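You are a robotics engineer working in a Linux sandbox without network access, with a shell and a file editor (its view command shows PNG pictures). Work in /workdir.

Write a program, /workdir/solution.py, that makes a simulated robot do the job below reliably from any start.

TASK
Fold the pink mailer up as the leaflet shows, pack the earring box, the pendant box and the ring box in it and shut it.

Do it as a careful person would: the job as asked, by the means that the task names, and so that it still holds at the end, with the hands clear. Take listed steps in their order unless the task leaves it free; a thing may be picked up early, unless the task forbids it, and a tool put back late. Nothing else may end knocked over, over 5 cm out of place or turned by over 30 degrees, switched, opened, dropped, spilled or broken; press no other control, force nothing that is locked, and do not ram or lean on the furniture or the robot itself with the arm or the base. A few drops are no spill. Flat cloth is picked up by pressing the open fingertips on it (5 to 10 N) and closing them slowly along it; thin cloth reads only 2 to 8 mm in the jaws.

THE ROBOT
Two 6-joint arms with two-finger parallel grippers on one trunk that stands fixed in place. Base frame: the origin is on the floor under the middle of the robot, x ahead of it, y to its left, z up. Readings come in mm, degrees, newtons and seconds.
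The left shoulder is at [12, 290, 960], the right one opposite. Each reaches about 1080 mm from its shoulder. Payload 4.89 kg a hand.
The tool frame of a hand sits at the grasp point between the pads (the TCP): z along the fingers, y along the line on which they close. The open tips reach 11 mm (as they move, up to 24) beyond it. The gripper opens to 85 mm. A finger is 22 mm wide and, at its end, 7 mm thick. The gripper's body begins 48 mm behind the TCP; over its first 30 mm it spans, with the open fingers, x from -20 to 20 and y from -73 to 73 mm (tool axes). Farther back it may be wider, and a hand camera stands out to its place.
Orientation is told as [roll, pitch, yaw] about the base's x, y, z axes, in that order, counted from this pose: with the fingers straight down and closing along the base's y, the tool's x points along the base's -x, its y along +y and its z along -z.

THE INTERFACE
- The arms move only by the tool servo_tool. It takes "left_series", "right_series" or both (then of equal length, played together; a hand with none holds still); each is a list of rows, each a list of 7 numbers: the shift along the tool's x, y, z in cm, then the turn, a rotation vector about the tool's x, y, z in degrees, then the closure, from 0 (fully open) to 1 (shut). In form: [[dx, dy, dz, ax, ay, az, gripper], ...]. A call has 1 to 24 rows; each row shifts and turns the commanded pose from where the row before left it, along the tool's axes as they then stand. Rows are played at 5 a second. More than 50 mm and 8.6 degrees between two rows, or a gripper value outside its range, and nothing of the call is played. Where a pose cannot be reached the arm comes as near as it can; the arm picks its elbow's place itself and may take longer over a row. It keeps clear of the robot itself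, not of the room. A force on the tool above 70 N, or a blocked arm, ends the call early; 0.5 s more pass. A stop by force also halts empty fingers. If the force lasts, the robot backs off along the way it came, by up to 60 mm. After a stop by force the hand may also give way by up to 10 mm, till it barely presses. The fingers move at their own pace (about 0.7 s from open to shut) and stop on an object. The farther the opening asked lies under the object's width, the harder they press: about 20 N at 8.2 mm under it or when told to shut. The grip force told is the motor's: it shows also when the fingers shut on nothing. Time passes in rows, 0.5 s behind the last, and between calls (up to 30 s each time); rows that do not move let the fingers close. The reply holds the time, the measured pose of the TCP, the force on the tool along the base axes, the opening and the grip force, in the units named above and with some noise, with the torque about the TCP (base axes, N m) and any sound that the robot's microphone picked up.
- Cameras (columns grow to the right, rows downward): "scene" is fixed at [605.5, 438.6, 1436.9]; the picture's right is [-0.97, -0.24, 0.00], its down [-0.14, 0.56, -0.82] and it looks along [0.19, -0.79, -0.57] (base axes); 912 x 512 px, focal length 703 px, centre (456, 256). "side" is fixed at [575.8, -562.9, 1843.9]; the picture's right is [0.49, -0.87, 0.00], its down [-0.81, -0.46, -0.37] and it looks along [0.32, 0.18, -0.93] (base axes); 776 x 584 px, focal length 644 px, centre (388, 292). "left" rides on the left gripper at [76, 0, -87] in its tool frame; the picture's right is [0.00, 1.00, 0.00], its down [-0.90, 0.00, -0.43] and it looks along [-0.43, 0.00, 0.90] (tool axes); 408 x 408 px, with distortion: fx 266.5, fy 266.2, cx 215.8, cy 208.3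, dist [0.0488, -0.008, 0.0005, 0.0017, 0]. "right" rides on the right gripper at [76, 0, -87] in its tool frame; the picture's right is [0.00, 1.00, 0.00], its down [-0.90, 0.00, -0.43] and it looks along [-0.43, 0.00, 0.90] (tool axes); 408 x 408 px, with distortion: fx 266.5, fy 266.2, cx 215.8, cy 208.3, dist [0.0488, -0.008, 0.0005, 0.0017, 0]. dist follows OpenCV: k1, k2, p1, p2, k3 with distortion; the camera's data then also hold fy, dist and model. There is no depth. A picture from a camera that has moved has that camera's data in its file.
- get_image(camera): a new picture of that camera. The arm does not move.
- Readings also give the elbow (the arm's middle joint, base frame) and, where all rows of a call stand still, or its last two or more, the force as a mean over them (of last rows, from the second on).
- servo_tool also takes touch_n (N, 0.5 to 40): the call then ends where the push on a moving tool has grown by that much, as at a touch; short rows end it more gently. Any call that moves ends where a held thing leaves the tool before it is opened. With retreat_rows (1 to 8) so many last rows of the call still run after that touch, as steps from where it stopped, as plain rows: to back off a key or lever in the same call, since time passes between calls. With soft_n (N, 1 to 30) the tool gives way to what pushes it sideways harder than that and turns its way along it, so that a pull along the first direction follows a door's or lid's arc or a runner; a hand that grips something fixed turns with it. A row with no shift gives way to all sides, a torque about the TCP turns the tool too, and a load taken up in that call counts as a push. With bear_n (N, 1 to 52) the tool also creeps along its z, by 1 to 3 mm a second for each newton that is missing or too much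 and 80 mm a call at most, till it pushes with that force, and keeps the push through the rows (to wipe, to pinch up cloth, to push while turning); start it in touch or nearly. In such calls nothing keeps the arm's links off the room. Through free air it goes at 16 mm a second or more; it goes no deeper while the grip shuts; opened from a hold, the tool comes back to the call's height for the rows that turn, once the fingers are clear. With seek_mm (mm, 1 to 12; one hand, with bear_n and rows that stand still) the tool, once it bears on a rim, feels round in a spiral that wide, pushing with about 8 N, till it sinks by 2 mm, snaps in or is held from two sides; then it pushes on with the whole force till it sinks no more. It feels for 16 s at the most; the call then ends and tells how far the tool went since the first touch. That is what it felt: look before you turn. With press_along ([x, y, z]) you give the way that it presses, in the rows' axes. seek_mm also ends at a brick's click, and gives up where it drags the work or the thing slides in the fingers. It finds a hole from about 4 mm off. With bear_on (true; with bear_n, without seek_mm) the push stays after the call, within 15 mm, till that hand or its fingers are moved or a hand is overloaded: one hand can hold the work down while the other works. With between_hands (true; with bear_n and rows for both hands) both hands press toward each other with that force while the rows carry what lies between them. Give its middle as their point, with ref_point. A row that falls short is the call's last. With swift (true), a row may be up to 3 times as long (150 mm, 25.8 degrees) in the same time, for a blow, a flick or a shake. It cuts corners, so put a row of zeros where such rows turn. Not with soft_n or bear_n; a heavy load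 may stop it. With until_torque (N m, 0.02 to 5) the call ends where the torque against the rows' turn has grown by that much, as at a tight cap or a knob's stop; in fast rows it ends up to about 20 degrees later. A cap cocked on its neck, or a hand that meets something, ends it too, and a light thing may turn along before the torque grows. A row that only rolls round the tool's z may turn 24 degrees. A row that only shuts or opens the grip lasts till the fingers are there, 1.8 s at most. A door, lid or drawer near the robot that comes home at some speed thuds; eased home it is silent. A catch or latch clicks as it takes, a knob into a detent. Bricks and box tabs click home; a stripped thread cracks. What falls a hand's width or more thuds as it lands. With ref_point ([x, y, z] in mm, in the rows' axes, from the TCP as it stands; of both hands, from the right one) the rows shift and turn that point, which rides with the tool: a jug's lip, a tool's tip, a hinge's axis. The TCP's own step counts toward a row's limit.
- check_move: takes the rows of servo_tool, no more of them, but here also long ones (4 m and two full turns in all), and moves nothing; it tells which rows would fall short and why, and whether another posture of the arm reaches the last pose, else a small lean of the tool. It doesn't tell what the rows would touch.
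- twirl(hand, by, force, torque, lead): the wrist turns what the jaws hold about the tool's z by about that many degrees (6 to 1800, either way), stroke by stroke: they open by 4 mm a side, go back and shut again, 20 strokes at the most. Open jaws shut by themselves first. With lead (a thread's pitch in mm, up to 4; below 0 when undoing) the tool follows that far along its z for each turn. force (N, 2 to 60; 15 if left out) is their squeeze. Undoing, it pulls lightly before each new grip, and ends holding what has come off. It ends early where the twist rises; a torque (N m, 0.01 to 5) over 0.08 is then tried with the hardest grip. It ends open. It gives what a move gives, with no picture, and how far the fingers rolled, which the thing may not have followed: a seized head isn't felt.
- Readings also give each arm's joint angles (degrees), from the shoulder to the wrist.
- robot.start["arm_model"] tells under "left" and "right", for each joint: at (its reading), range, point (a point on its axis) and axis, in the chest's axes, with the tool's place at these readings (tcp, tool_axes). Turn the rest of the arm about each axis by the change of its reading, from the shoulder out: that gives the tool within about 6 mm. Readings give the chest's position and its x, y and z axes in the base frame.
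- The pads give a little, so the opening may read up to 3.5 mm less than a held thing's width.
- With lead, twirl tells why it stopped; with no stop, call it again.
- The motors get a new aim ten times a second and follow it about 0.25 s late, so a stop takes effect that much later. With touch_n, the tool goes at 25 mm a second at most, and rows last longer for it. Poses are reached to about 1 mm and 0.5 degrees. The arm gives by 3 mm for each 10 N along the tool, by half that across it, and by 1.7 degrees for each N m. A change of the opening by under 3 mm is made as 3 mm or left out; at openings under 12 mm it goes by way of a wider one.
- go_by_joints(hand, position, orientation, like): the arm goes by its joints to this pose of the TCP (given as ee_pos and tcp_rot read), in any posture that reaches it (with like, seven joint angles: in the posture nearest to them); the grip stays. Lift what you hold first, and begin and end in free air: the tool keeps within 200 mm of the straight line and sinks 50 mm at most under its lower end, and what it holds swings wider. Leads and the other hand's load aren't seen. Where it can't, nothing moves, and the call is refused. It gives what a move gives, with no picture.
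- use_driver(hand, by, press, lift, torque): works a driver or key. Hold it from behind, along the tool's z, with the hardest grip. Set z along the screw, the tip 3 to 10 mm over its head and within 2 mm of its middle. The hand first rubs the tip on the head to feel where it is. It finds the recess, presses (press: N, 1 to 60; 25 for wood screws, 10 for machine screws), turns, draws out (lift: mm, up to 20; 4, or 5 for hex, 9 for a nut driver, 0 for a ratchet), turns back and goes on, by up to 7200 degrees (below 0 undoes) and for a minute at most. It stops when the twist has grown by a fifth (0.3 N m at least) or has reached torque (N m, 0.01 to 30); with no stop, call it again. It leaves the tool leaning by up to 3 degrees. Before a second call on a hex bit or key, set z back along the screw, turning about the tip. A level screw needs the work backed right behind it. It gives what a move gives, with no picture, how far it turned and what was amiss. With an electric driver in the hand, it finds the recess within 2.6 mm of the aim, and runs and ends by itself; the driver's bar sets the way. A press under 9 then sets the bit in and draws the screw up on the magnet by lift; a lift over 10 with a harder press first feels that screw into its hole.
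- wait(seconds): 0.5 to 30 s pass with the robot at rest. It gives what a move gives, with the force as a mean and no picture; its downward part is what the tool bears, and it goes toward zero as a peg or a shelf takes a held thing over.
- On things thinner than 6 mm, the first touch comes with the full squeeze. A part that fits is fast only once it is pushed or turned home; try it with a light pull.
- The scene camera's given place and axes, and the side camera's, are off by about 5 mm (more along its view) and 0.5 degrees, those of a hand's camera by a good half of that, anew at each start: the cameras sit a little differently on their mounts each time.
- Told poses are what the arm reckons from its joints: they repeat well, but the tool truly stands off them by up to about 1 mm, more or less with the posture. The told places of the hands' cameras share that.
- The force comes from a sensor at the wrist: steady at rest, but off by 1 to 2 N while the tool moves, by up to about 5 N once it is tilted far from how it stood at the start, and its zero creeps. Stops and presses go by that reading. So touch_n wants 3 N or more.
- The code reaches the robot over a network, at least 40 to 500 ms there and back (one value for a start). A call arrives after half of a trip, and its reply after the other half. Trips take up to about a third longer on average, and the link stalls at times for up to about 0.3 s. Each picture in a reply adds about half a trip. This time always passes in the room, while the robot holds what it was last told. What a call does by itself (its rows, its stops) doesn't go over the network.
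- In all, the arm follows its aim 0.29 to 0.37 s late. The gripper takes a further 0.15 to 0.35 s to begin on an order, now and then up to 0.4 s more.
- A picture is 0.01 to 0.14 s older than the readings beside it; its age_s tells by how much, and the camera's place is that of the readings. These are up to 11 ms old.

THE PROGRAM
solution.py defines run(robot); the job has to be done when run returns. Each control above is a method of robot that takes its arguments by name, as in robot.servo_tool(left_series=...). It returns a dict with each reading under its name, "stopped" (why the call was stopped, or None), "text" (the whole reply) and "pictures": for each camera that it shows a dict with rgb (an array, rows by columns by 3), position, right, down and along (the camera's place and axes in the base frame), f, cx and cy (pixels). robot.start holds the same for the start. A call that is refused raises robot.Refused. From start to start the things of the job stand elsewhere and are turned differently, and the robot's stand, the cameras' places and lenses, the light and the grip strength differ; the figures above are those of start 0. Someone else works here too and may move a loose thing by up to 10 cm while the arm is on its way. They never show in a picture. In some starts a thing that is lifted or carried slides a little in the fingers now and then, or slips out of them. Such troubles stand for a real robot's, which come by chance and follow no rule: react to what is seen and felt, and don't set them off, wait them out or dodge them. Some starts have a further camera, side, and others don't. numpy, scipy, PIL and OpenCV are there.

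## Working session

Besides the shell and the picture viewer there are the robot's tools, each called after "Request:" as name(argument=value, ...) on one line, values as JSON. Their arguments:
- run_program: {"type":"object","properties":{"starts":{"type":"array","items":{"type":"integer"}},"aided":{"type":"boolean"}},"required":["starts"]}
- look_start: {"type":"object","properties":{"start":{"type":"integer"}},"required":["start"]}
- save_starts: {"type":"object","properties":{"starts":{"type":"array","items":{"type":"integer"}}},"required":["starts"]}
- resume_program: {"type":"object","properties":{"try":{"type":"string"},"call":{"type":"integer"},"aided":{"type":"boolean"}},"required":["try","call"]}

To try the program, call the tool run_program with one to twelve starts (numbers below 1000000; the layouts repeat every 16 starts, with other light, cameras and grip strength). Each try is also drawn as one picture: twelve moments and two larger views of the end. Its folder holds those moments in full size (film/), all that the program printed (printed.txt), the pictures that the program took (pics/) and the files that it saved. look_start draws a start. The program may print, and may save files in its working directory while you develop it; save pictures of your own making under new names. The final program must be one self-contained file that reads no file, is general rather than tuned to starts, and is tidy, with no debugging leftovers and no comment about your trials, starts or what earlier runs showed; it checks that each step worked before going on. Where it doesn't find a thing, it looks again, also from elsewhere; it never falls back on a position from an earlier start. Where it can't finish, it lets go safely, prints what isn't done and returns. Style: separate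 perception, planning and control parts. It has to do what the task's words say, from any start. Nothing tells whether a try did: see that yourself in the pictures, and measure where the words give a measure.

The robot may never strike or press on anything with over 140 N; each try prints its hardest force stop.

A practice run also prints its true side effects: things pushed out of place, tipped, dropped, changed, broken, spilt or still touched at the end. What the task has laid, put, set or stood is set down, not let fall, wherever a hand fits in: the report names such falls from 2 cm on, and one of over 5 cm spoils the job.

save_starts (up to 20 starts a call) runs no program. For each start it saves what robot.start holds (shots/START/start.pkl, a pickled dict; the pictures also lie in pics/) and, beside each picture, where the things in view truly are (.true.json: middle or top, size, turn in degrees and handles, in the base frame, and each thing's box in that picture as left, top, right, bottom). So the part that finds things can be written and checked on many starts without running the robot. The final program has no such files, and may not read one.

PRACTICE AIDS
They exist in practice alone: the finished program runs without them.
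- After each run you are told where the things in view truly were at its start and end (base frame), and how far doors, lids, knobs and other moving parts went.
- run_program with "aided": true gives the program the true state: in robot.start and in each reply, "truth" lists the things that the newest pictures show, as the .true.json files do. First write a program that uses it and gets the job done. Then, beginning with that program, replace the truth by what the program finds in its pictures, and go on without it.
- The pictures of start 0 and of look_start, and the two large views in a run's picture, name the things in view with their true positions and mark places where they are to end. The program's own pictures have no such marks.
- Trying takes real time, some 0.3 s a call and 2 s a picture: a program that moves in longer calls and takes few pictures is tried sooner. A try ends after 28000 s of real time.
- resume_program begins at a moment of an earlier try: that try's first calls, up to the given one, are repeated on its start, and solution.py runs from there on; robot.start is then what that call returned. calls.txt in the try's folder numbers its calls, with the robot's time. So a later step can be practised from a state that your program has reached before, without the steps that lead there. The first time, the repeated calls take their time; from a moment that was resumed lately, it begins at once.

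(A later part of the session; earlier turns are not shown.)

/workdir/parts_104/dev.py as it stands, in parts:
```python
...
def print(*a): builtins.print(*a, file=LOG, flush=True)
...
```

Request:
run_program(starts=[136,137,138,139,140,141,142,143])

```text
start 136: the program ran to its end; ended at 948 s after 444 calls; force stops 0; side effects: none; picture: runs/105_start136/film.png
truly, at the start (base frame, mm): pink mailer middle [792.0, -363.0, 741.0], turned -82.0 degrees; earring box middle [796.0, -102.0, 750.0], turned -94.0 degrees; pink mailer inside top [796.0, -363.0, 743.0], turned -82.0 degrees; pendant box middle [707.0, -109.0, 749.0], turned 142.0 degrees; ring box middle [884.0, -113.0, 752.0], turned -23.0 degrees; pink mailer right front ear middle [735.0, -473.0, 741.0], turned to -0.0 degrees (shut 90.0, open 0.0); pink mailer front wall middle [720.0, -373.0, 741.0], turned to 0.0 degrees (shut 90.0, open 0.0); polish jar middle [705.0, 15.0, 760.0], turned -90.0 degrees; pink mailer right outer wall middle [807.0, -470.0, 741.0], turned to -0.0 degrees (shut 90.0, open 0.0); cleaner bottle middle [705.0, -42.0, 773.0], turned -90.0 degrees; pink mailer right wall top middle [811.0, -497.0, 741.0], turned to -0.0 degrees (shut 90.0, open 0.0); pink mailer right inner wall middle [814.0, -523.0, 741.0], turned to 0.0 degrees (shut 90.0, open 0.0); wax stick middle [763.0, 15.0, 763.0], turned -90.0 degrees; pink mailer left front ear middle [707.0, -273.0, 741.0], turned to -0.0 degrees (shut 90.0, open 0.0); ear back tin middle [767.0, -42.0, 760.0], turned -90.0 degrees; pink mailer right back ear middle [877.0, -453.0, 741.0], turned to 0.0 degrees (shut 90.0, open 0.0)
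truly, at the end (base frame, mm): pink mailer middle [660.0, -344.0, 741.0], turned -90.0 degrees; earring box middle [661.0, -382.0, 753.0], turned -90.0 degrees; pink mailer inside top [664.0, -344.0, 743.0], turned -90.0 degrees; pendant box middle [659.0, -298.0, 752.0], turned 90.0 degrees; ring box middle [660.0, -337.0, 755.0], turned 0.0 degrees; pink mailer right wall top middle [660.0, -424.0, 789.0], turned to 92.7 degrees (shut 90.0, open 0.0); pink mailer right lid wing middle [661.0, -415.0, 770.0], turned to 92.1 degrees (shut 90.0, open 0.0); pink mailer right front ear middle [632.0, -424.0, 764.0], turned to 89.4 degrees (shut 90.0, open 0.0); pink mailer right outer wall middle [660.0, -428.0, 766.0], turned to 89.4 degrees (shut 90.0, open 0.0); pink mailer right inner wall middle [660.0, -421.0, 766.0], turned to 86.5 degrees (shut 90.0, open 0.0); pink mailer right back ear middle [688.0, -424.0, 764.0], turned to 89.4 degrees (shut 90.0, open 0.0); pink mailer lid middle [660.0, -344.0, 787.0], turned to 91.4 degrees (shut 90.0, open 0.0); pink mailer front wall middle [611.0, -344.0, 765.0], turned to 89.2 degrees (shut 90.0, open 0.0); pink mailer tuck flap middle [614.0, -345.0, 765.0], turned to 88.0 degrees (shut 90.0, open 0.0); pink mailer back wall middle [708.0, -344.0, 766.0], turned to 91.3 degrees (shut 90.0, open 0.0); pink mailer left wall top middle [660.0, -264.0, 790.0], turned to 89.2 degrees (shut 90.0, open 0.0)
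truly, parts that move: pink mailer right front ear turns from 90 (shut) to 0 (open) degrees: -0 at the start, -0 to 169.9 on the way, 89.4 at the end; pink mailer front wall turns from 90 (shut) to 0 (open) degrees: 0 at the start, -0.1 to 92.9 on the way, 89.2 at the end; pink mailer right outer wall turns from 90 (shut) to 0 (open) degrees: -0 at the start, -0 to 90.5 on the way, 89.4 at the end; pink mailer right wall top turns from 90 (shut) to 0 (open) degrees: -0 at the start, -1 to 99 on the way, 92.7 at the end; pink mailer right inner wall turns from 90 (shut) to 0 (open) degrees: 0 at the start, -0.7 to 109.7 on the way, 86.5 at the end; pink mailer left front ear turns from 90 (shut) to 0 (open) degrees: -0 at the start, -0 to 169.9 on the way, 89.4 at the end; pink mailer right back ear turns from 90 (shut) to 0 (open) degrees: 0 at the start, 0 to 169.9 on the way, 89.4 at the end; pink mailer back wall turns from 90 (shut) to 0 (open) degrees: -0 at the start, -0 to 92.9 on the way, 91.3 at the end
The mailer is folded, packed and shut.

start 137: the program ran to its end; ended at 984 s after 446 calls; force stops 0; side effects: none; picture: runs/105_start137/film.png
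truly, at the start (base frame, mm): pink mailer middle [815.0, -434.0, 741.0], turned 24.0 degrees; earring box middle [657.0, -176.0, 750.0], turned 178.0 degrees; pink mailer inside top [814.0, -431.0, 743.0], turned 24.0 degrees; pendant box middle [774.0, -144.0, 749.0], turned 0.0 degrees; ring box middle [918.0, -210.0, 752.0], turned 170.0 degrees; cleaner bottle middle [705.0, -42.0, 773.0], turned -90.0 degrees; pink mailer left inner wall middle [668.0, -500.0, 741.0], turned to 0.0 degrees (shut 90.0, open 0.0); polish jar middle [705.0, 15.0, 760.0], turned -90.0 degrees; pink mailer left wall top middle [692.0, -489.0, 741.0], turned to -0.0 degrees (shut 90.0, open 0.0); pink mailer left back ear middle [694.0, -410.0, 741.0], turned to 0.0 degrees (shut 90.0, open 0.0); pink mailer left lid wing middle [675.0, -338.0, 741.0], turned to 0.0 degrees (shut 90.0, open 0.0); wax stick middle [763.0, 15.0, 763.0], turned -90.0 degrees; pink mailer left outer wall middle [717.0, -478.0, 741.0], turned to -0.0 degrees (shut 90.0, open 0.0); ear back tin middle [767.0, -42.0, 760.0], turned -90.0 degrees; dusting brush middle [815.0, 15.0, 772.0], turned -90.0 degrees; pink mailer left front ear middle [752.0, -541.0, 741.0], turned to -0.0 degrees (shut 90.0, open 0.0)
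truly, at the end (base frame, mm): pink mailer middle [657.0, -341.0, 741.0], turned -90.0 degrees; earring box middle [658.0, -381.0, 753.0], turned 180.0 degrees; pink mailer inside top [661.0, -341.0, 743.0], turned -90.0 degrees; pendant box middle [661.0, -297.0, 752.0], turned -91.0 degrees; ring box middle [659.0, -336.0, 755.0], turned 179.0 degrees; pink mailer right wall top middle [657.0, -421.0, 789.0], turned to 92.8 degrees (shut 90.0, open 0.0); pink mailer right front ear middle [629.0, -421.0, 764.0], turned to 89.4 degrees (shut 90.0, open 0.0); pink mailer right lid wing middle [658.0, -412.0, 770.0], turned to 92.1 degrees (shut 90.0, open 0.0); pink mailer right outer wall middle [657.0, -424.0, 766.0], turned to 89.4 degrees (shut 90.0, open 0.0); pink mailer right inner wall middle [657.0, -417.0, 766.0], turned to 86.4 degrees (shut 90.0, open 0.0); pink mailer right back ear middle [685.0, -421.0, 764.0], turned to 89.4 degrees (shut 90.0, open 0.0); pink mailer lid middle [658.0, -341.0, 787.0], turned to 91.4 degrees (shut 90.0, open 0.0); pink mailer front wall middle [608.0, -341.0, 765.0], turned to 89.2 degrees (shut 90.0, open 0.0); pink mailer tuck flap middle [611.0, -341.0, 765.0], turned to 88.0 degrees (shut 90.0, open 0.0); pink mailer back wall middle [706.0, -341.0, 766.0], turned to 91.3 degrees (shut 90.0, open 0.0); pink mailer left wall top middle [658.0, -261.0, 790.0], turned to 90.0 degrees (shut 90.0, open 0.0)
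truly, parts that move: pink mailer left inner wall turns from 90 (shut) to 0 (open) degrees: 0 at the start, -0.6 to 109.7 on the way, 89.2 at the end; pink mailer left wall top turns from 90 (shut) to 0 (open) degrees: -0 at the start, -0.8 to 99.1 on the way, 90 at the end; pink mailer left back ear turns from 90 (shut) to 0 (open) degrees: 0 at the start, 0 to 168.9 on the way, 89.4 at the end; pink mailer left lid wing turns from 90 (shut) to 0 (open) degrees: 0 at the start, 0 to 162.4 on the way, 88.6 at the end; pink mailer left outer wall turns from 90 (shut) to 0 (open) degrees: -0 at the start, -0.2 to 90.5 on the way, 89.4 at the end; pink mailer left front ear turns from 90 (shut) to 0 (open) degrees: -0 at the start, -0 to 170 on the way, 89.4 at the end; pink mailer front wall turns from 90 (shut) to 0 (open) degrees: 0 at the start, 0 to 92.9 on the way, 89.2 at the end; pink mailer back wall turns from 90 (shut) to 0 (open) degrees: -0 at the start, -0 to 92.9 on the way, 91.3 at the end
The mailer is folded, packed and shut.

start 138: the program ran to its end; ended at 904 s after 425 calls; force stops 0; side effects: none; picture: runs/105_start138/film.png
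truly, at the start (base frame, mm): pink mailer middle [824.0, -372.0, 741.0], turned -81.0 degrees; earring box middle [682.0, -153.0, 750.0], turned -24.0 degrees; pink mailer inside top [828.0, -371.0, 743.0], turned -81.0 degrees; pendant box middle [790.0, -98.0, 749.0], turned 107.0 degrees; ring box middle [917.0, -176.0, 752.0], turned -19.0 degrees; polish jar middle [705.0, 15.0, 760.0], turned -90.0 degrees; cleaner bottle middle [705.0, -42.0, 773.0], turned -90.0 degrees; wax stick middle [763.0, 15.0, 763.0], turned -90.0 degrees; pink mailer right front ear middle [770.0, -483.0, 741.0], turned to -0.0 degrees (shut 90.0, open 0.0); ear back tin middle [767.0, -42.0, 760.0], turned -90.0 degrees; pink mailer front wall middle [752.0, -383.0, 741.0], turned to 0.0 degrees (shut 90.0, open 0.0); dusting brush middle [815.0, 15.0, 772.0], turned -90.0 degrees; pink mailer right wall top middle [846.0, -505.0, 741.0], turned to -0.0 degrees (shut 90.0, open 0.0); pink mailer right outer wall middle [841.0, -478.0, 741.0], turned to -0.0 degrees (shut 90.0, open 0.0); pink mailer right inner wall middle [850.0, -531.0, 741.0], turned to 0.0 degrees (shut 90.0, open 0.0); buffing block middle [843.0, -42.0, 758.0], turned -90.0 degrees
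truly, at the end (base frame, mm): pink mailer middle [655.0, -344.0, 741.0], turned -92.0 degrees; earring box middle [654.0, -386.0, 753.0], turned -2.0 degrees; pink mailer inside top [659.0, -344.0, 743.0], turned -92.0 degrees; pendant box middle [660.0, -296.0, 752.0], turned 87.0 degrees; ring box middle [657.0, -337.0, 755.0], turned -3.0 degrees; pink mailer right wall top middle [652.0, -424.0, 789.0], turned to 92.5 degrees (shut 90.0, open 0.0); pink mailer right lid wing middle [653.0, -416.0, 770.0], turned to 88.6 degrees (shut 90.0, open 0.0); pink mailer right front ear middle [624.0, -423.0, 764.0], turned to 89.4 degrees (shut 90.0, open 0.0); pink mailer right outer wall middle [652.0, -427.0, 766.0], turned to 89.4 degrees (shut 90.0, open 0.0); pink mailer right inner wall middle [652.0, -420.0, 766.0], turned to 86.6 degrees (shut 90.0, open 0.0); pink mailer right back ear middle [679.0, -425.0, 764.0], turned to 89.4 degrees (shut 90.0, open 0.0); pink mailer lid middle [655.0, -344.0, 787.0], turned to 91.4 degrees (shut 90.0, open 0.0); pink mailer front wall middle [606.0, -342.0, 765.0], turned to 89.2 degrees (shut 90.0, open 0.0); pink mailer tuck flap middle [609.0, -342.0, 765.0], turned to 88.0 degrees (shut 90.0, open 0.0); pink mailer back wall middle [703.0, -346.0, 766.0], turned to 91.3 degrees (shut 90.0, open 0.0); pink mailer left wall top middle [658.0, -264.0, 789.0], turned to 91.1 degrees (shut 90.0, open 0.0)
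truly, parts that move: pink mailer right front ear turns from 90 (shut) to 0 (open) degrees: -0 at the start, -0 to 169.6 on the way, 89.4 at the end; pink mailer front wall turns from 90 (shut) to 0 (open) degrees: 0 at the start, 0 to 92.9 on the way, 89.2 at the end; pink mailer right wall top turns from 90 (shut) to 0 (open) degrees: -0 at the start, -0 to 99 on the way, 92.5 at the end; pink mailer right outer wall turns from 90 (shut) to 0 (open) degrees: -0 at the start, -0.1 to 90.5 on the way, 89.4 at the end; pink mailer right inner wall turns from 90 (shut) to 0 (open) degrees: 0 at the start, 0 to 109.4 on the way, 86.6 at the end; pink mailer left front ear turns from 90 (shut) to 0 (open) degrees: -0 at the start, -0 to 168.6 on the way, 89.4 at the end; pink mailer left outer wall turns from 90 (shut) to 0 (open) degrees: -0 at the start, -0.2 to 90.5 on the way, 89.4 at the end; pink mailer back wall turns from 90 (shut) to 0 (open) degrees: -0 at the start, -0 to 92.9 on the way, 91.3 at the end
The mailer is folded, packed and shut.

start 139: the program ran to its end; ended at 1014 s after 423 calls; force stops 0; side effects: none; picture: runs/105_start139/film.png
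truly, at the start (base frame, mm): pink mailer middle [766.0, -498.0, 741.0], turned -97.0 degrees; earring box middle [728.0, -214.0, 750.0], turned -16.0 degrees; pink mailer inside top [770.0, -498.0, 743.0], turned -97.0 degrees; pendant box middle [920.0, -274.0, 749.0], turned -124.0 degrees; ring box middle [683.0, -298.0, 752.0], turned -28.0 degrees; cleaner bottle middle [755.0, -142.0, 773.0], turned -90.0 degrees; polish jar middle [755.0, -85.0, 760.0], turned -90.0 degrees; pink mailer right front ear middle [684.0, -589.0, 741.0], turned to -0.0 degrees (shut 90.0, open 0.0); wax stick middle [813.0, -85.0, 763.0], turned -90.0 degrees; ear back tin middle [817.0, -142.0, 760.0], turned -90.0 degrees; pink mailer front wall middle [694.0, -489.0, 741.0], turned to 0.0 degrees (shut 90.0, open 0.0); dusting brush middle [865.0, -85.0, 772.0], turned -90.0 degrees
truly, at the end (base frame, mm): pink mailer middle [705.0, -339.0, 741.0], turned -93.0 degrees; earring box middle [704.0, -378.0, 753.0], turned -3.0 degrees; pink mailer inside top [709.0, -339.0, 743.0], turned -93.0 degrees; pendant box middle [709.0, -294.0, 752.0], turned -93.0 degrees; ring box middle [707.0, -334.0, 755.0], turned -4.0 degrees; pink mailer right wall top middle [701.0, -419.0, 789.0], turned to 91.7 degrees (shut 90.0, open 0.0); pink mailer right lid wing middle [702.0, -410.0, 770.0], turned to 91.7 degrees (shut 90.0, open 0.0); pink mailer right front ear middle [673.0, -418.0, 764.0], turned to 89.4 degrees (shut 90.0, open 0.0); pink mailer right outer wall middle [701.0, -422.0, 766.0], turned to 89.4 degrees (shut 90.0, open 0.0); pink mailer right inner wall middle [702.0, -415.0, 766.0], turned to 87.4 degrees (shut 90.0, open 0.0); pink mailer right back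 ear middle [729.0, -420.0, 764.0], turned to 89.4 degrees (shut 90.0, open 0.0); pink mailer lid middle [706.0, -339.0, 787.0], turned to 91.4 degrees (shut 90.0, open 0.0); pink mailer front wall middle [656.0, -337.0, 765.0], turned to 89.2 degrees (shut 90.0, open 0.0); pink mailer tuck flap middle [659.0, -337.0, 765.0], turned to 88.0 degrees (shut 90.0, open 0.0); pink mailer back wall middle [754.0, -341.0, 766.0], turned to 91.2 degrees (shut 90.0, open 0.0); pink mailer left wall top middle [709.0, -259.0, 790.0], turned to 88.5 degrees (shut 90.0, open 0.0)
truly, parts that move: pink mailer right front ear turns from 90 (shut) to 0 (open) degrees: -0 at the start, -0 to 169.7 on the way, 89.4 at the end; pink mailer front wall turns from 90 (shut) to 0 (open) degrees: 0 at the start, 0 to 92.9 on the way, 89.2 at the end; pink mailer right wall top turns from 90 (shut) to 0 (open) degrees: -0 at the start, -0 to 99.1 on the way, 91.7 at the end; pink mailer right inner wall turns from 90 (shut) to 0 (open) degrees: 0 at the start, 0 to 110.1 on the way, 87.4 at the end; pink mailer right outer wall turns from 90 (shut) to 0 (open) degrees: -0 at the start, -0.1 to 90.5 on the way, 89.4 at the end; pink mailer right back ear turns from 90 (shut) to 0 (open) degrees: 0 at the start, 0 to 169.3 on the way, 89.4 at the end; pink mailer back wall turns from 90 (shut) to 0 (open) degrees: -0 at the start, -0.2 to 92.8 on the way, 91.2 at the end; pink mailer right lid wing turns from 90 (shut) to 0 (open) degrees: 0 at the start, -1.1 to 170 on the way, 91.7 at the end
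The mailer is folded, packed and shut.

start 140: the program ran to its end; ended at 908 s after 404 calls; force stops 0; side effects: none; picture: runs/105_start140/film.png
truly, at the start (base frame, mm): pink mailer middle [877.0, -329.0, 741.0], turned 166.0 degrees; earring box middle [714.0, -191.0, 750.0], turned 22.0 degrees; pink mailer inside top [876.0, -333.0, 743.0], turned 166.0 degrees; pendant box middle [818.0, -124.0, 749.0], turned -25.0 degrees; ring box middle [949.0, -179.0, 752.0], turned 178.0 degrees; polish jar middle [755.0, 15.0, 760.0], turned -90.0 degrees; cleaner bottle middle [755.0, -42.0, 773.0], turned -90.0 degrees; wax stick middle [813.0, 15.0, 763.0], turned -90.0 degrees; ear back tin middle [817.0, -42.0, 760.0], turned -90.0 degrees; dusting brush middle [865.0, 15.0, 772.0], turned -90.0 degrees; buffing block middle [893.0, -42.0, 758.0], turned -90.0 degrees; yellow cloth middle [881.0, 178.0, 756.0], its own corners [[781.0, 209.0, 752.0], [801.0, 140.0, 752.0], [966.0, 164.0, 741.0], [954.0, 260.0, 741.0]], 29% lying open; pink mailer right front ear middle [796.0, -236.0, 741.0], turned to -0.0 degrees (shut 90.0, open 0.0); pink mailer right inner wall middle [720.0, -291.0, 741.0], turned to 0.0 degrees (shut 90.0, open 0.0); pink mailer right wall top middle [746.0, -297.0, 741.0], turned to -0.0 degrees (shut 90.0, open 0.0); pink mailer right outer wall middle [773.0, -304.0, 741.0], turned to -0.0 degrees (shut 90.0, open 0.0)
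truly, at the end (base frame, mm): pink mailer middle [713.0, -343.0, 741.0], turned -91.0 degrees; earring box middle [711.0, -385.0, 753.0], turned -1.0 degrees; pink mailer inside top [717.0, -343.0, 743.0], turned -91.0 degrees; pendant box middle [715.0, -295.0, 752.0], turned -91.0 degrees; ring box middle [715.0, -337.0, 755.0], turned 179.0 degrees; pink mailer right wall top middle [712.0, -423.0, 789.0], turned to 92.2 degrees (shut 90.0, open 0.0); pink mailer right lid wing middle [712.0, -415.0, 770.0], turned to 88.6 degrees (shut 90.0, open 0.0); pink mailer right front ear middle [683.0, -422.0, 764.0], turned to 89.4 degrees (shut 90.0, open 0.0); pink mailer right outer wall middle [711.0, -426.0, 766.0], turned to 89.4 degrees (shut 90.0, open 0.0); pink mailer right inner wall middle [712.0, -419.0, 766.0], turned to 86.9 degrees (shut 90.0, open 0.0); pink mailer right back ear middle [739.0, -423.0, 764.0], turned to 89.4 degrees (shut 90.0, open 0.0); pink mailer lid middle [713.0, -343.0, 787.0], turned to 91.4 degrees (shut 90.0, open 0.0); pink mailer front wall middle [664.0, -342.0, 765.0], turned to 89.2 degrees (shut 90.0, open 0.0); pink mailer tuck flap middle [667.0, -342.0, 765.0], turned to 88.0 degrees (shut 90.0, open 0.0); pink mailer back wall middle [761.0, -343.0, 766.0], turned to 91.2 degrees (shut 90.0, open 0.0); pink mailer left wall top middle [714.0, -262.0, 790.0], turned to 90.0 degrees (shut 90.0, open 0.0)
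truly, parts that move: pink mailer right front ear turns from 90 (shut) to 0 (open) degrees: -0 at the start, -0 to 170.5 on the way, 89.4 at the end; pink mailer right inner wall turns from 90 (shut) to 0 (open) degrees: 0 at the start, 0 to 110 on the way, 86.9 at the end; pink mailer right wall top turns from 90 (shut) to 0 (open) degrees: -0 at the start, -0 to 99.1 on the way, 92.2 at the end; pink mailer right outer wall turns from 90 (shut) to 0 (open) degrees: -0 at the start, -0.1 to 90.5 on the way, 89.4 at the end; pink mailer right lid wing turns from 90 (shut) to 0 (open) degrees: 0 at the start, -1.3 to 163.7 on the way, 88.6 at the end; pink mailer right back ear turns from 90 (shut) to 0 (open) degrees: 0 at the start, 0 to 169.3 on the way, 89.4 at the end; pink mailer tuck flap turns from 90 (shut) to 0 (open) degrees: -0 at the start, -0 to 128.1 on the way, 88 at the end; pink mailer lid turns from 90 (shut) to 0 (open) degrees: -0 at the start, -8.6 to 91.5 on the way, 91.4 at the end
The mailer is folded, packed and shut.

start 141: the program ran to its end; ended at 1097 s after 422 calls; force stops 0; side effects: none; picture: runs/105_start141/film.png
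truly, at the start (base frame, mm): pink mailer middle [819.0, -430.0, 741.0], turned 169.0 degrees; earring box middle [720.0, -255.0, 750.0], turned -18.0 degrees; pink mailer inside top [818.0, -434.0, 743.0], turned 169.0 degrees; pendant box middle [832.0, -173.0, 749.0], turned 124.0 degrees; ring box middle [869.0, -259.0, 752.0], turned 164.0 degrees; polish jar middle [705.0, -35.0, 760.0], turned -90.0 degrees; wax stick middle [763.0, -35.0, 763.0], turned -90.0 degrees; cleaner bottle middle [705.0, -92.0, 773.0], turned -90.0 degrees; dusting brush middle [815.0, -35.0, 772.0], turned -90.0 degrees; ear back tin middle [767.0, -92.0, 760.0], turned -90.0 degrees; yellow cloth middle [831.0, 128.0, 756.0], its own corners [[731.0, 159.0, 752.0], [751.0, 90.0, 752.0], [916.0, 114.0, 741.0], [904.0, 210.0, 741.0]], 29% lying open; buffing block middle [843.0, -92.0, 758.0], turned -90.0 degrees; pink mailer right inner wall middle [660.0, -400.0, 741.0], turned to 0.0 degrees (shut 90.0, open 0.0); pink mailer right lid wing middle [704.0, -557.0, 741.0], turned to 0.0 degrees (shut 90.0, open 0.0); pink mailer right back ear middle [707.0, -482.0, 741.0], turned to 0.0 degrees (shut 90.0, open 0.0); pink mailer right wall top middle [686.0, -405.0, 741.0], turned to -0.0 degrees (shut 90.0, open 0.0)
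truly, at the end (base frame, mm): pink mailer middle [658.0, -339.0, 741.0], turned -90.0 degrees; earring box middle [661.0, -378.0, 753.0], turned -1.0 degrees; pink mailer inside top [662.0, -339.0, 743.0], turned -90.0 degrees; pendant box middle [661.0, -294.0, 752.0], turned 90.0 degrees; ring box middle [659.0, -333.0, 755.0], turned -180.0 degrees; pink mailer right wall top middle [658.0, -419.0, 789.0], turned to 92.2 degrees (shut 90.0, open 0.0); pink mailer right lid wing middle [658.0, -411.0, 770.0], turned to 90.9 degrees (shut 90.0, open 0.0); pink mailer right front ear middle [629.0, -419.0, 764.0], turned to 89.4 degrees (shut 90.0, open 0.0); pink mailer right outer wall middle [658.0, -423.0, 766.0], turned to 89.4 degrees (shut 90.0, open 0.0); pink mailer right inner wall middle [658.0, -415.0, 766.0], turned to 86.9 degrees (shut 90.0, open 0.0); pink mailer right back ear middle [685.0, -419.0, 764.0], turned to 89.4 degrees (shut 90.0, open 0.0); pink mailer lid middle [658.0, -339.0, 787.0], turned to 91.4 degrees (shut 90.0, open 0.0); pink mailer front wall middle [608.0, -339.0, 765.0], turned to 89.2 degrees (shut 90.0, open 0.0); pink mailer tuck flap middle [611.0, -339.0, 765.0], turned to 88.1 degrees (shut 90.0, open 0.0); pink mailer back wall middle [706.0, -339.0, 766.0], turned to 91.2 degrees (shut 90.0, open 0.0); pink mailer left wall top middle [658.0, -259.0, 790.0], turned to 88.2 degrees (shut 90.0, open 0.0)
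truly, parts that move: pink mailer right inner wall turns from 90 (shut) to 0 (open) degrees: 0 at the start, 0 to 110 on the way, 86.9 at the end; pink mailer right lid wing turns from 90 (shut) to 0 (open) degrees: 0 at the start, -0.9 to 166.9 on the way, 90.9 at the end; pink mailer right back ear turns from 90 (shut) to 0 (open) degrees: 0 at the start, 0 to 170.6 on the way, 89.4 at the end; pink mailer right wall top turns from 90 (shut) to 0 (open) degrees: -0 at the start, -0 to 99 on the way, 92.2 at the end; pink mailer tuck flap turns from 90 (shut) to 0 (open) degrees: -0 at the start, -0 to 127.9 on the way, 88.1 at the end; pink mailer lid turns from 90 (shut) to 0 (open) degrees: -0 at the start, -8.9 to 91.5 on the way, 91.4 at the end; pink mailer back wall turns from 90 (shut) to 0 (open) degrees: -0 at the start, -0.1 to 92.4 on the way, 91.2 at the end; pink mailer left lid wing turns from 90 (shut) to 0 (open) degrees: 0 at the start, 0 to 166.3 on the way, 90.3 at the end
The mailer is folded, packed and shut.

start 142: the program ran to its end; ended at 876 s after 413 calls; force stops 0; side effects: none; picture: runs/105_start142/film.png
truly, at the start (base frame, mm): pink mailer middle [774.0, -475.0, 741.0], turned -58.0 degrees; earring box middle [727.0, -208.0, 750.0], turned 83.0 degrees; pink mailer inside top [778.0, -473.0, 743.0], turned -58.0 degrees; pendant box middle [806.0, -156.0, 749.0], turned -95.0 degrees; ring box middle [944.0, -263.0, 752.0], turned 167.0 degrees; pink mailer front wall middle [712.0, -513.0, 741.0], turned to 0.0 degrees (shut 90.0, open 0.0); pink mailer left front ear middle [660.0, -427.0, 741.0], turned to -0.0 degrees (shut 90.0, open 0.0); pink mailer right front ear middle [766.0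, -598.0, 741.0], turned to -0.0 degrees (shut 90.0, open 0.0); cleaner bottle middle [705.0, -92.0, 773.0], turned -90.0 degrees; polish jar middle [705.0, -35.0, 760.0], turned -90.0 degrees; pink mailer left outer wall middle [718.0, -383.0, 741.0], turned to -0.0 degrees (shut 90.0, open 0.0); pink mailer left wall top middle [703.0, -360.0, 741.0], turned to -0.0 degrees (shut 90.0, open 0.0); wax stick middle [763.0, -35.0, 763.0], turned -90.0 degrees; pink mailer left inner wall middle [689.0, -338.0, 741.0], turned to 0.0 degrees (shut 90.0, open 0.0); pink mailer right outer wall middle [831.0, -566.0, 741.0], turned to -0.0 degrees (shut 90.0, open 0.0); ear back tin middle [767.0, -92.0, 760.0], turned -90.0 degrees
truly, at the end (base frame, mm): pink mailer middle [653.0, -342.0, 741.0], turned -92.0 degrees; earring box middle [652.0, -384.0, 753.0], turned 88.0 degrees; pink mailer inside top [657.0, -342.0, 743.0], turned -92.0 degrees; pendant box middle [655.0, -294.0, 752.0], turned -92.0 degrees; ring box middle [655.0, -336.0, 755.0], turned 177.0 degrees; pink mailer right wall top middle [650.0, -422.0, 789.0], turned to 92.6 degrees (shut 90.0, open 0.0); pink mailer right lid wing middle [651.0, -414.0, 770.0], turned to 88.6 degrees (shut 90.0, open 0.0); pink mailer right front ear middle [622.0, -421.0, 764.0], turned to 89.4 degrees (shut 90.0, open 0.0); pink mailer right outer wall middle [650.0, -425.0, 766.0], turned to 89.4 degrees (shut 90.0, open 0.0); pink mailer right inner wall middle [651.0, -418.0, 766.0], turned to 86.5 degrees (shut 90.0, open 0.0); pink mailer right back ear middle [678.0, -423.0, 764.0], turned to 89.4 degrees (shut 90.0, open 0.0); pink mailer lid middle [654.0, -342.0, 787.0], turned to 91.5 degrees (shut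 90.0, open 0.0); pink mailer front wall middle [604.0, -340.0, 765.0], turned to 89.4 degrees (shut 90.0, open 0.0); pink mailer tuck flap middle [607.0, -340.0, 765.0], turned to 87.9 degrees (shut 90.0, open 0.0); pink mailer back wall middle [702.0, -344.0, 766.0], turned to 91.2 degrees (shut 90.0, open 0.0); pink mailer left wall top middle [656.0, -262.0, 790.0], turned to 87.0 degrees (shut 90.0, open 0.0)
truly, parts that move: pink mailer front wall turns from 90 (shut) to 0 (open) degrees: 0 at the start, 0 to 92.9 on the way, 89.4 at the end; pink mailer left front ear turns from 90 (shut) to 0 (open) degrees: -0 at the start, -0 to 169.2 on the way, 89.4 at the end; pink mailer right front ear turns from 90 (shut) to 0 (open) degrees: -0 at the start, -0 to 169.6 on the way, 89.4 at the end; pink mailer left outer wall turns from 90 (shut) to 0 (open) degrees: -0 at the start, -0.1 to 90.5 on the way, 89.4 at the end; pink mailer left wall top turns from 90 (shut) to 0 (open) degrees: -0 at the start, -0.1 to 99.1 on the way, 87 at the end; pink mailer left inner wall turns from 90 (shut) to 0 (open) degrees: 0 at the start, 0 to 108.4 on the way, 92.1 at the end; pink mailer right outer wall turns from 90 (shut) to 0 (open) degrees: -0 at the start, -0.1 to 90.5 on the way, 89.4 at the end; pink mailer right wall top turns from 90 (shut) to 0 (open) degrees: -0 at the start, -0 to 99.1 on the way, 92.6 at the end
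The mailer is folded, packed and shut.

start 143: the program ran to its end; ended at 935 s after 411 calls; force stops 0; side effects: none; picture: runs/105_start143/film.png
truly, at the start (base frame, mm): pink mailer middle [822.0, -468.0, 741.0], turned -78.0 degrees; earring box middle [765.0, -229.0, 750.0], turned 81.0 degrees; pink mailer inside top [826.0, -468.0, 743.0], turned -78.0 degrees; pendant box middle [652.0, -259.0, 749.0], turned 36.0 degrees; ring box middle [845.0, -223.0, 752.0], turned -31.0 degrees; polish jar middle [705.0, -85.0, 760.0], turned -90.0 degrees; cleaner bottle middle [705.0, -142.0, 773.0], turned -90.0 degrees; wax stick middle [763.0, -85.0, 763.0], turned -90.0 degrees; dusting brush middle [815.0, -85.0, 772.0], turned -90.0 degrees; ear back tin middle [767.0, -142.0, 760.0], turned -90.0 degrees; pink mailer left front ear middle [731.0, -385.0, 741.0], turned to -0.0 degrees (shut 90.0, open 0.0); yellow cloth middle [831.0, 78.0, 756.0], its own corners [[731.0, 109.0, 752.0], [751.0, 40.0, 752.0], [916.0, 64.0, 741.0], [904.0, 160.0, 741.0]], 29% lying open; pink mailer front wall middle [751.0, -484.0, 741.0], turned to 0.0 degrees (shut 90.0, open 0.0)
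truly, at the end (base frame, mm): pink mailer middle [657.0, -346.0, 741.0], turned -91.0 degrees; earring box middle [658.0, -388.0, 753.0], turned 89.0 degrees; pink mailer inside top [661.0, -346.0, 743.0], turned -91.0 degrees; pendant box middle [658.0, -298.0, 752.0], turned 88.0 degrees; ring box middle [660.0, -338.0, 755.0], turned -1.0 degrees; pink mailer right wall top middle [655.0, -427.0, 789.0], turned to 92.5 degrees (shut 90.0, open 0.0); pink mailer right lid wing middle [656.0, -419.0, 770.0], turned to 89.0 degrees (shut 90.0, open 0.0); pink mailer right front ear middle [626.0, -426.0, 764.0], turned to 89.4 degrees (shut 90.0, open 0.0); pink mailer right outer wall middle [655.0, -430.0, 766.0], turned to 89.4 degrees (shut 90.0, open 0.0); pink mailer right inner wall middle [655.0, -423.0, 766.0], turned to 86.6 degrees (shut 90.0, open 0.0); pink mailer right back ear middle [682.0, -427.0, 764.0], turned to 89.4 degrees (shut 90.0, open 0.0); pink mailer lid middle [657.0, -346.0, 787.0], turned to 91.4 degrees (shut 90.0, open 0.0); pink mailer front wall middle [607.0, -345.0, 765.0], turned to 89.2 degrees (shut 90.0, open 0.0); pink mailer tuck flap middle [610.0, -346.0, 765.0], turned to 88.1 degrees (shut 90.0, open 0.0); pink mailer back wall middle [705.0, -347.0, 766.0], turned to 91.3 degrees (shut 90.0, open 0.0); pink mailer left wall top middle [658.0, -266.0, 790.0], turned to 88.6 degrees (shut 90.0, open 0.0)
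truly, parts that move: pink mailer left front ear turns from 90 (shut) to 0 (open) degrees: -0 at the start, -0 to 168.4 on the way, 89.4 at the end; pink mailer front wall turns from 90 (shut) to 0 (open) degrees: 0 at the start, 0 to 92.9 on the way, 89.2 at the end; pink mailer right front ear turns from 90 (shut) to 0 (open) degrees: -0 at the start, -0 to 170.3 on the way, 89.4 at the end; pink mailer right wall top turns from 90 (shut) to 0 (open) degrees: -0 at the start, -0 to 98.9 on the way, 92.5 at the end; pink mailer right inner wall turns from 90 (shut) to 0 (open) degrees: 0 at the start, 0 to 109.3 on the way, 86.6 at the end; pink mailer right outer wall turns from 90 (shut) to 0 (open) degrees: -0 at the start, -0 to 90.5 on the way, 89.4 at the end; pink mailer right back ear turns from 90 (shut) to 0 (open) degrees: 0 at the start, 0 to 168.8 on the way, 89.4 at the end; pink mailer back wall turns from 90 (shut) to 0 (open) degrees: -0 at the start, -0.1 to 92.9 on the way, 91.3 at the end
The mailer is folded, packed and shut.
```

View /workdir/runs/105_start143/film.png

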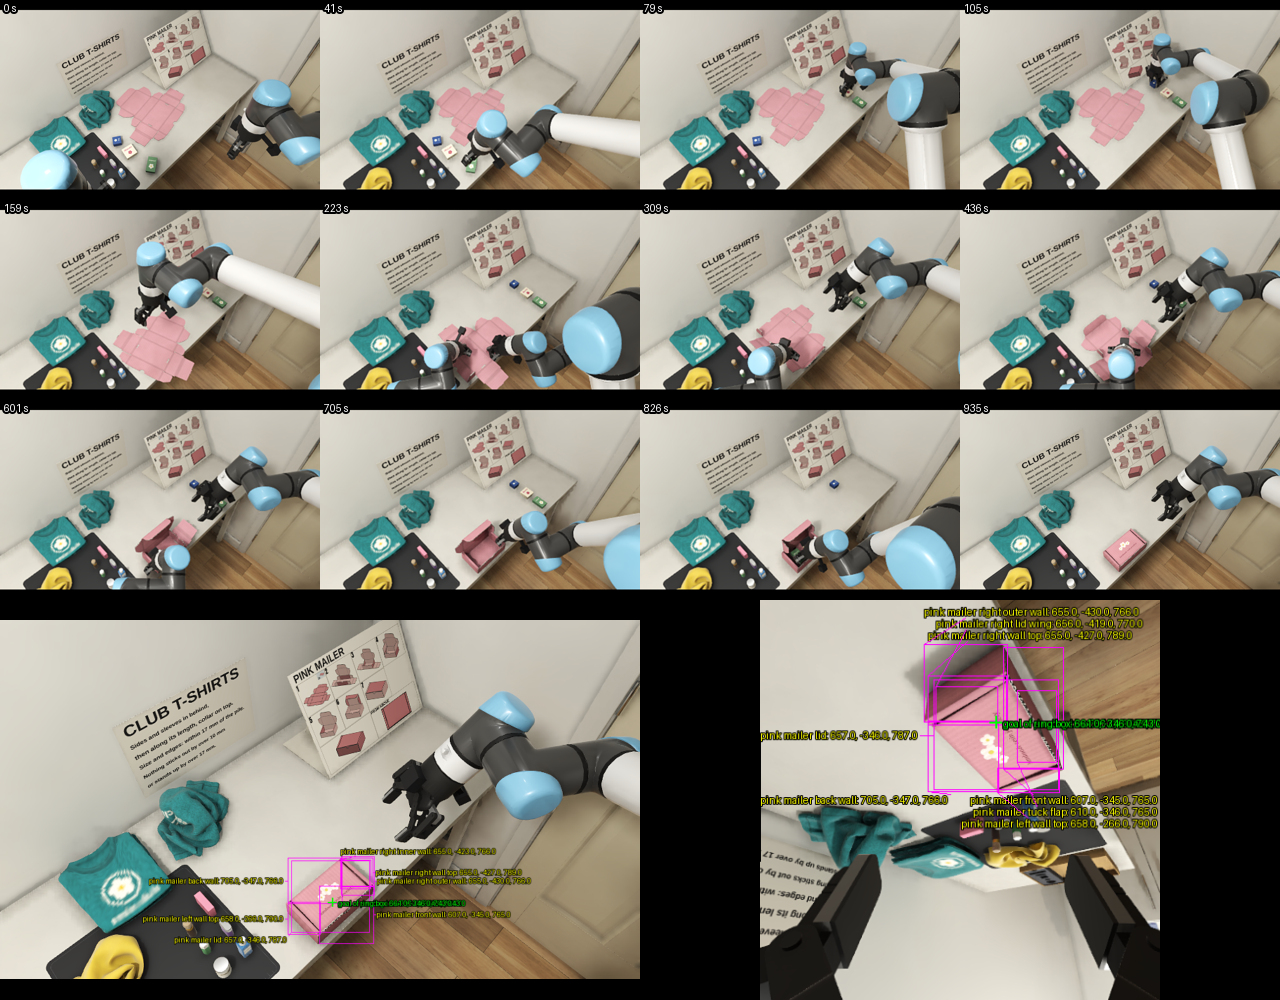

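```bash
cd /workdir; cmp solution.py final_104.py && cmp solution.py runs/105_start143/solution.py && echo same; grep -n -i "open(\|pickle\|truth\|TEMP\|debug\|trial\|start [0-9]\|import os" solution.py; grep -n "print(" solution.py; grep -n "#" solution.py | grep -v "# ====" | cut -c1-150; python3 - <<'E'
import ast,re
src=open('/workdir/solution.py').read(); t=ast.parse(src)
names=[n.name for n in ast.walk(t) if isinstance(n,(ast.FunctionDef,ast.ClassDef))]+[x.id for n in t.body if isinstance(n,ast.Assign) for tg in n.targets for x in ast.walk(tg) if isinstance(x,ast.Name)]
print('unused:',[n for n in names if len(re.findall(r'\b'+n+r'\b',src))<2])
E
cat runs/10[45]_*/printed.txt | sort | uniq -c
```

```text
same
531:        _, score, _, (column, row) = cv2.minMaxLoc(cv2.matchTemplate(pink, stamp, cv2.TM_CCORR))
1839:    def attempt(self, step):
1857:        failure = job.attempt(step)
1859:            print(f"Stopped, as {failure}. Not done: {'; '.join(name for name, _ in steps[index:])}.")
1861:    print("The mailer is folded, packed and shut.")
19:# Geometry
23:Pose = namedtuple("Pose", "p R w")  # TCP, tool axes as columns, opening
110:# Models of the mailer, the boxes and the robot
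113:# The mailer's frame has its origin under the middle of the floor, Y toward the
114:# lid and X toward the right side wall.  Hinge angles are 0 in the flat blank.
152:# the hinges that the rolled side walls lock, and their angles
293:# Perception
296:Table = namedtuple("Table", "z edge")  # height of the top, x of the front edge
378:# ---- the mailer
537:# ---- the small boxes
613:# ---- the table
704:# Control
708:COMPLIANCE = np.array([0.15, 0.15, 0.3])  # mm per newton along the tool's axes
910:# Planning
913:# A crease is pushed on from below, `along` its hinge and `radius` from it, round to `overfold`, by fingers
914:# that stand `skew` to it.  It then springs back to about `rest`, and has to stay over `least`.
916:# Where the mailer lies for a step: `inset` from the table's front edge, the base's y, and its yaw.
918:# Where on the mailer the left hand pins it down, and how that hand stands.
921:# for each edge of the blank: the stations that let it overhang, the pin and the creases
935:# The back and the front wall are swung up by fingers that lean from one angle to another.  The card gives, so the
936:# fingers `swing` past upright; the wall then springs back to about `rest`.
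942:WALL_READS = 9.4  # the opening on a rolled side wall
943:BENT_INNER_WALL = 66.0  # where an inner wall rests that was rolled but has not locked
944:# The boxes go into a row along the mailer's X.  The hand does not fit next to the side walls, so a box is set
945:# down at `entry`, gripped at `grip_height` and turned by `roll`, and is then nudged to its `slot`.  The last one
946:# is let go just above the floor, as there is no room for the fingers between its neighbours.
1282:# The job
1287:LOW, HIGH = 130.0, 250.0  # travelling heights over the table, without and with the lid up
1318:    # ---- getting about and looking
1405:    # ---- the small boxes
1460:    # ---- moving and holding the blank
1518:    # ---- folding
1593:        # leaning out a little, the right ears are out of their inner wall's way
1684:    # ---- packing and shutting
1821:    # ---- when a step goes wrong
unused: ['run', '__call__']
     16 The mailer is folded, packed and shut.
```

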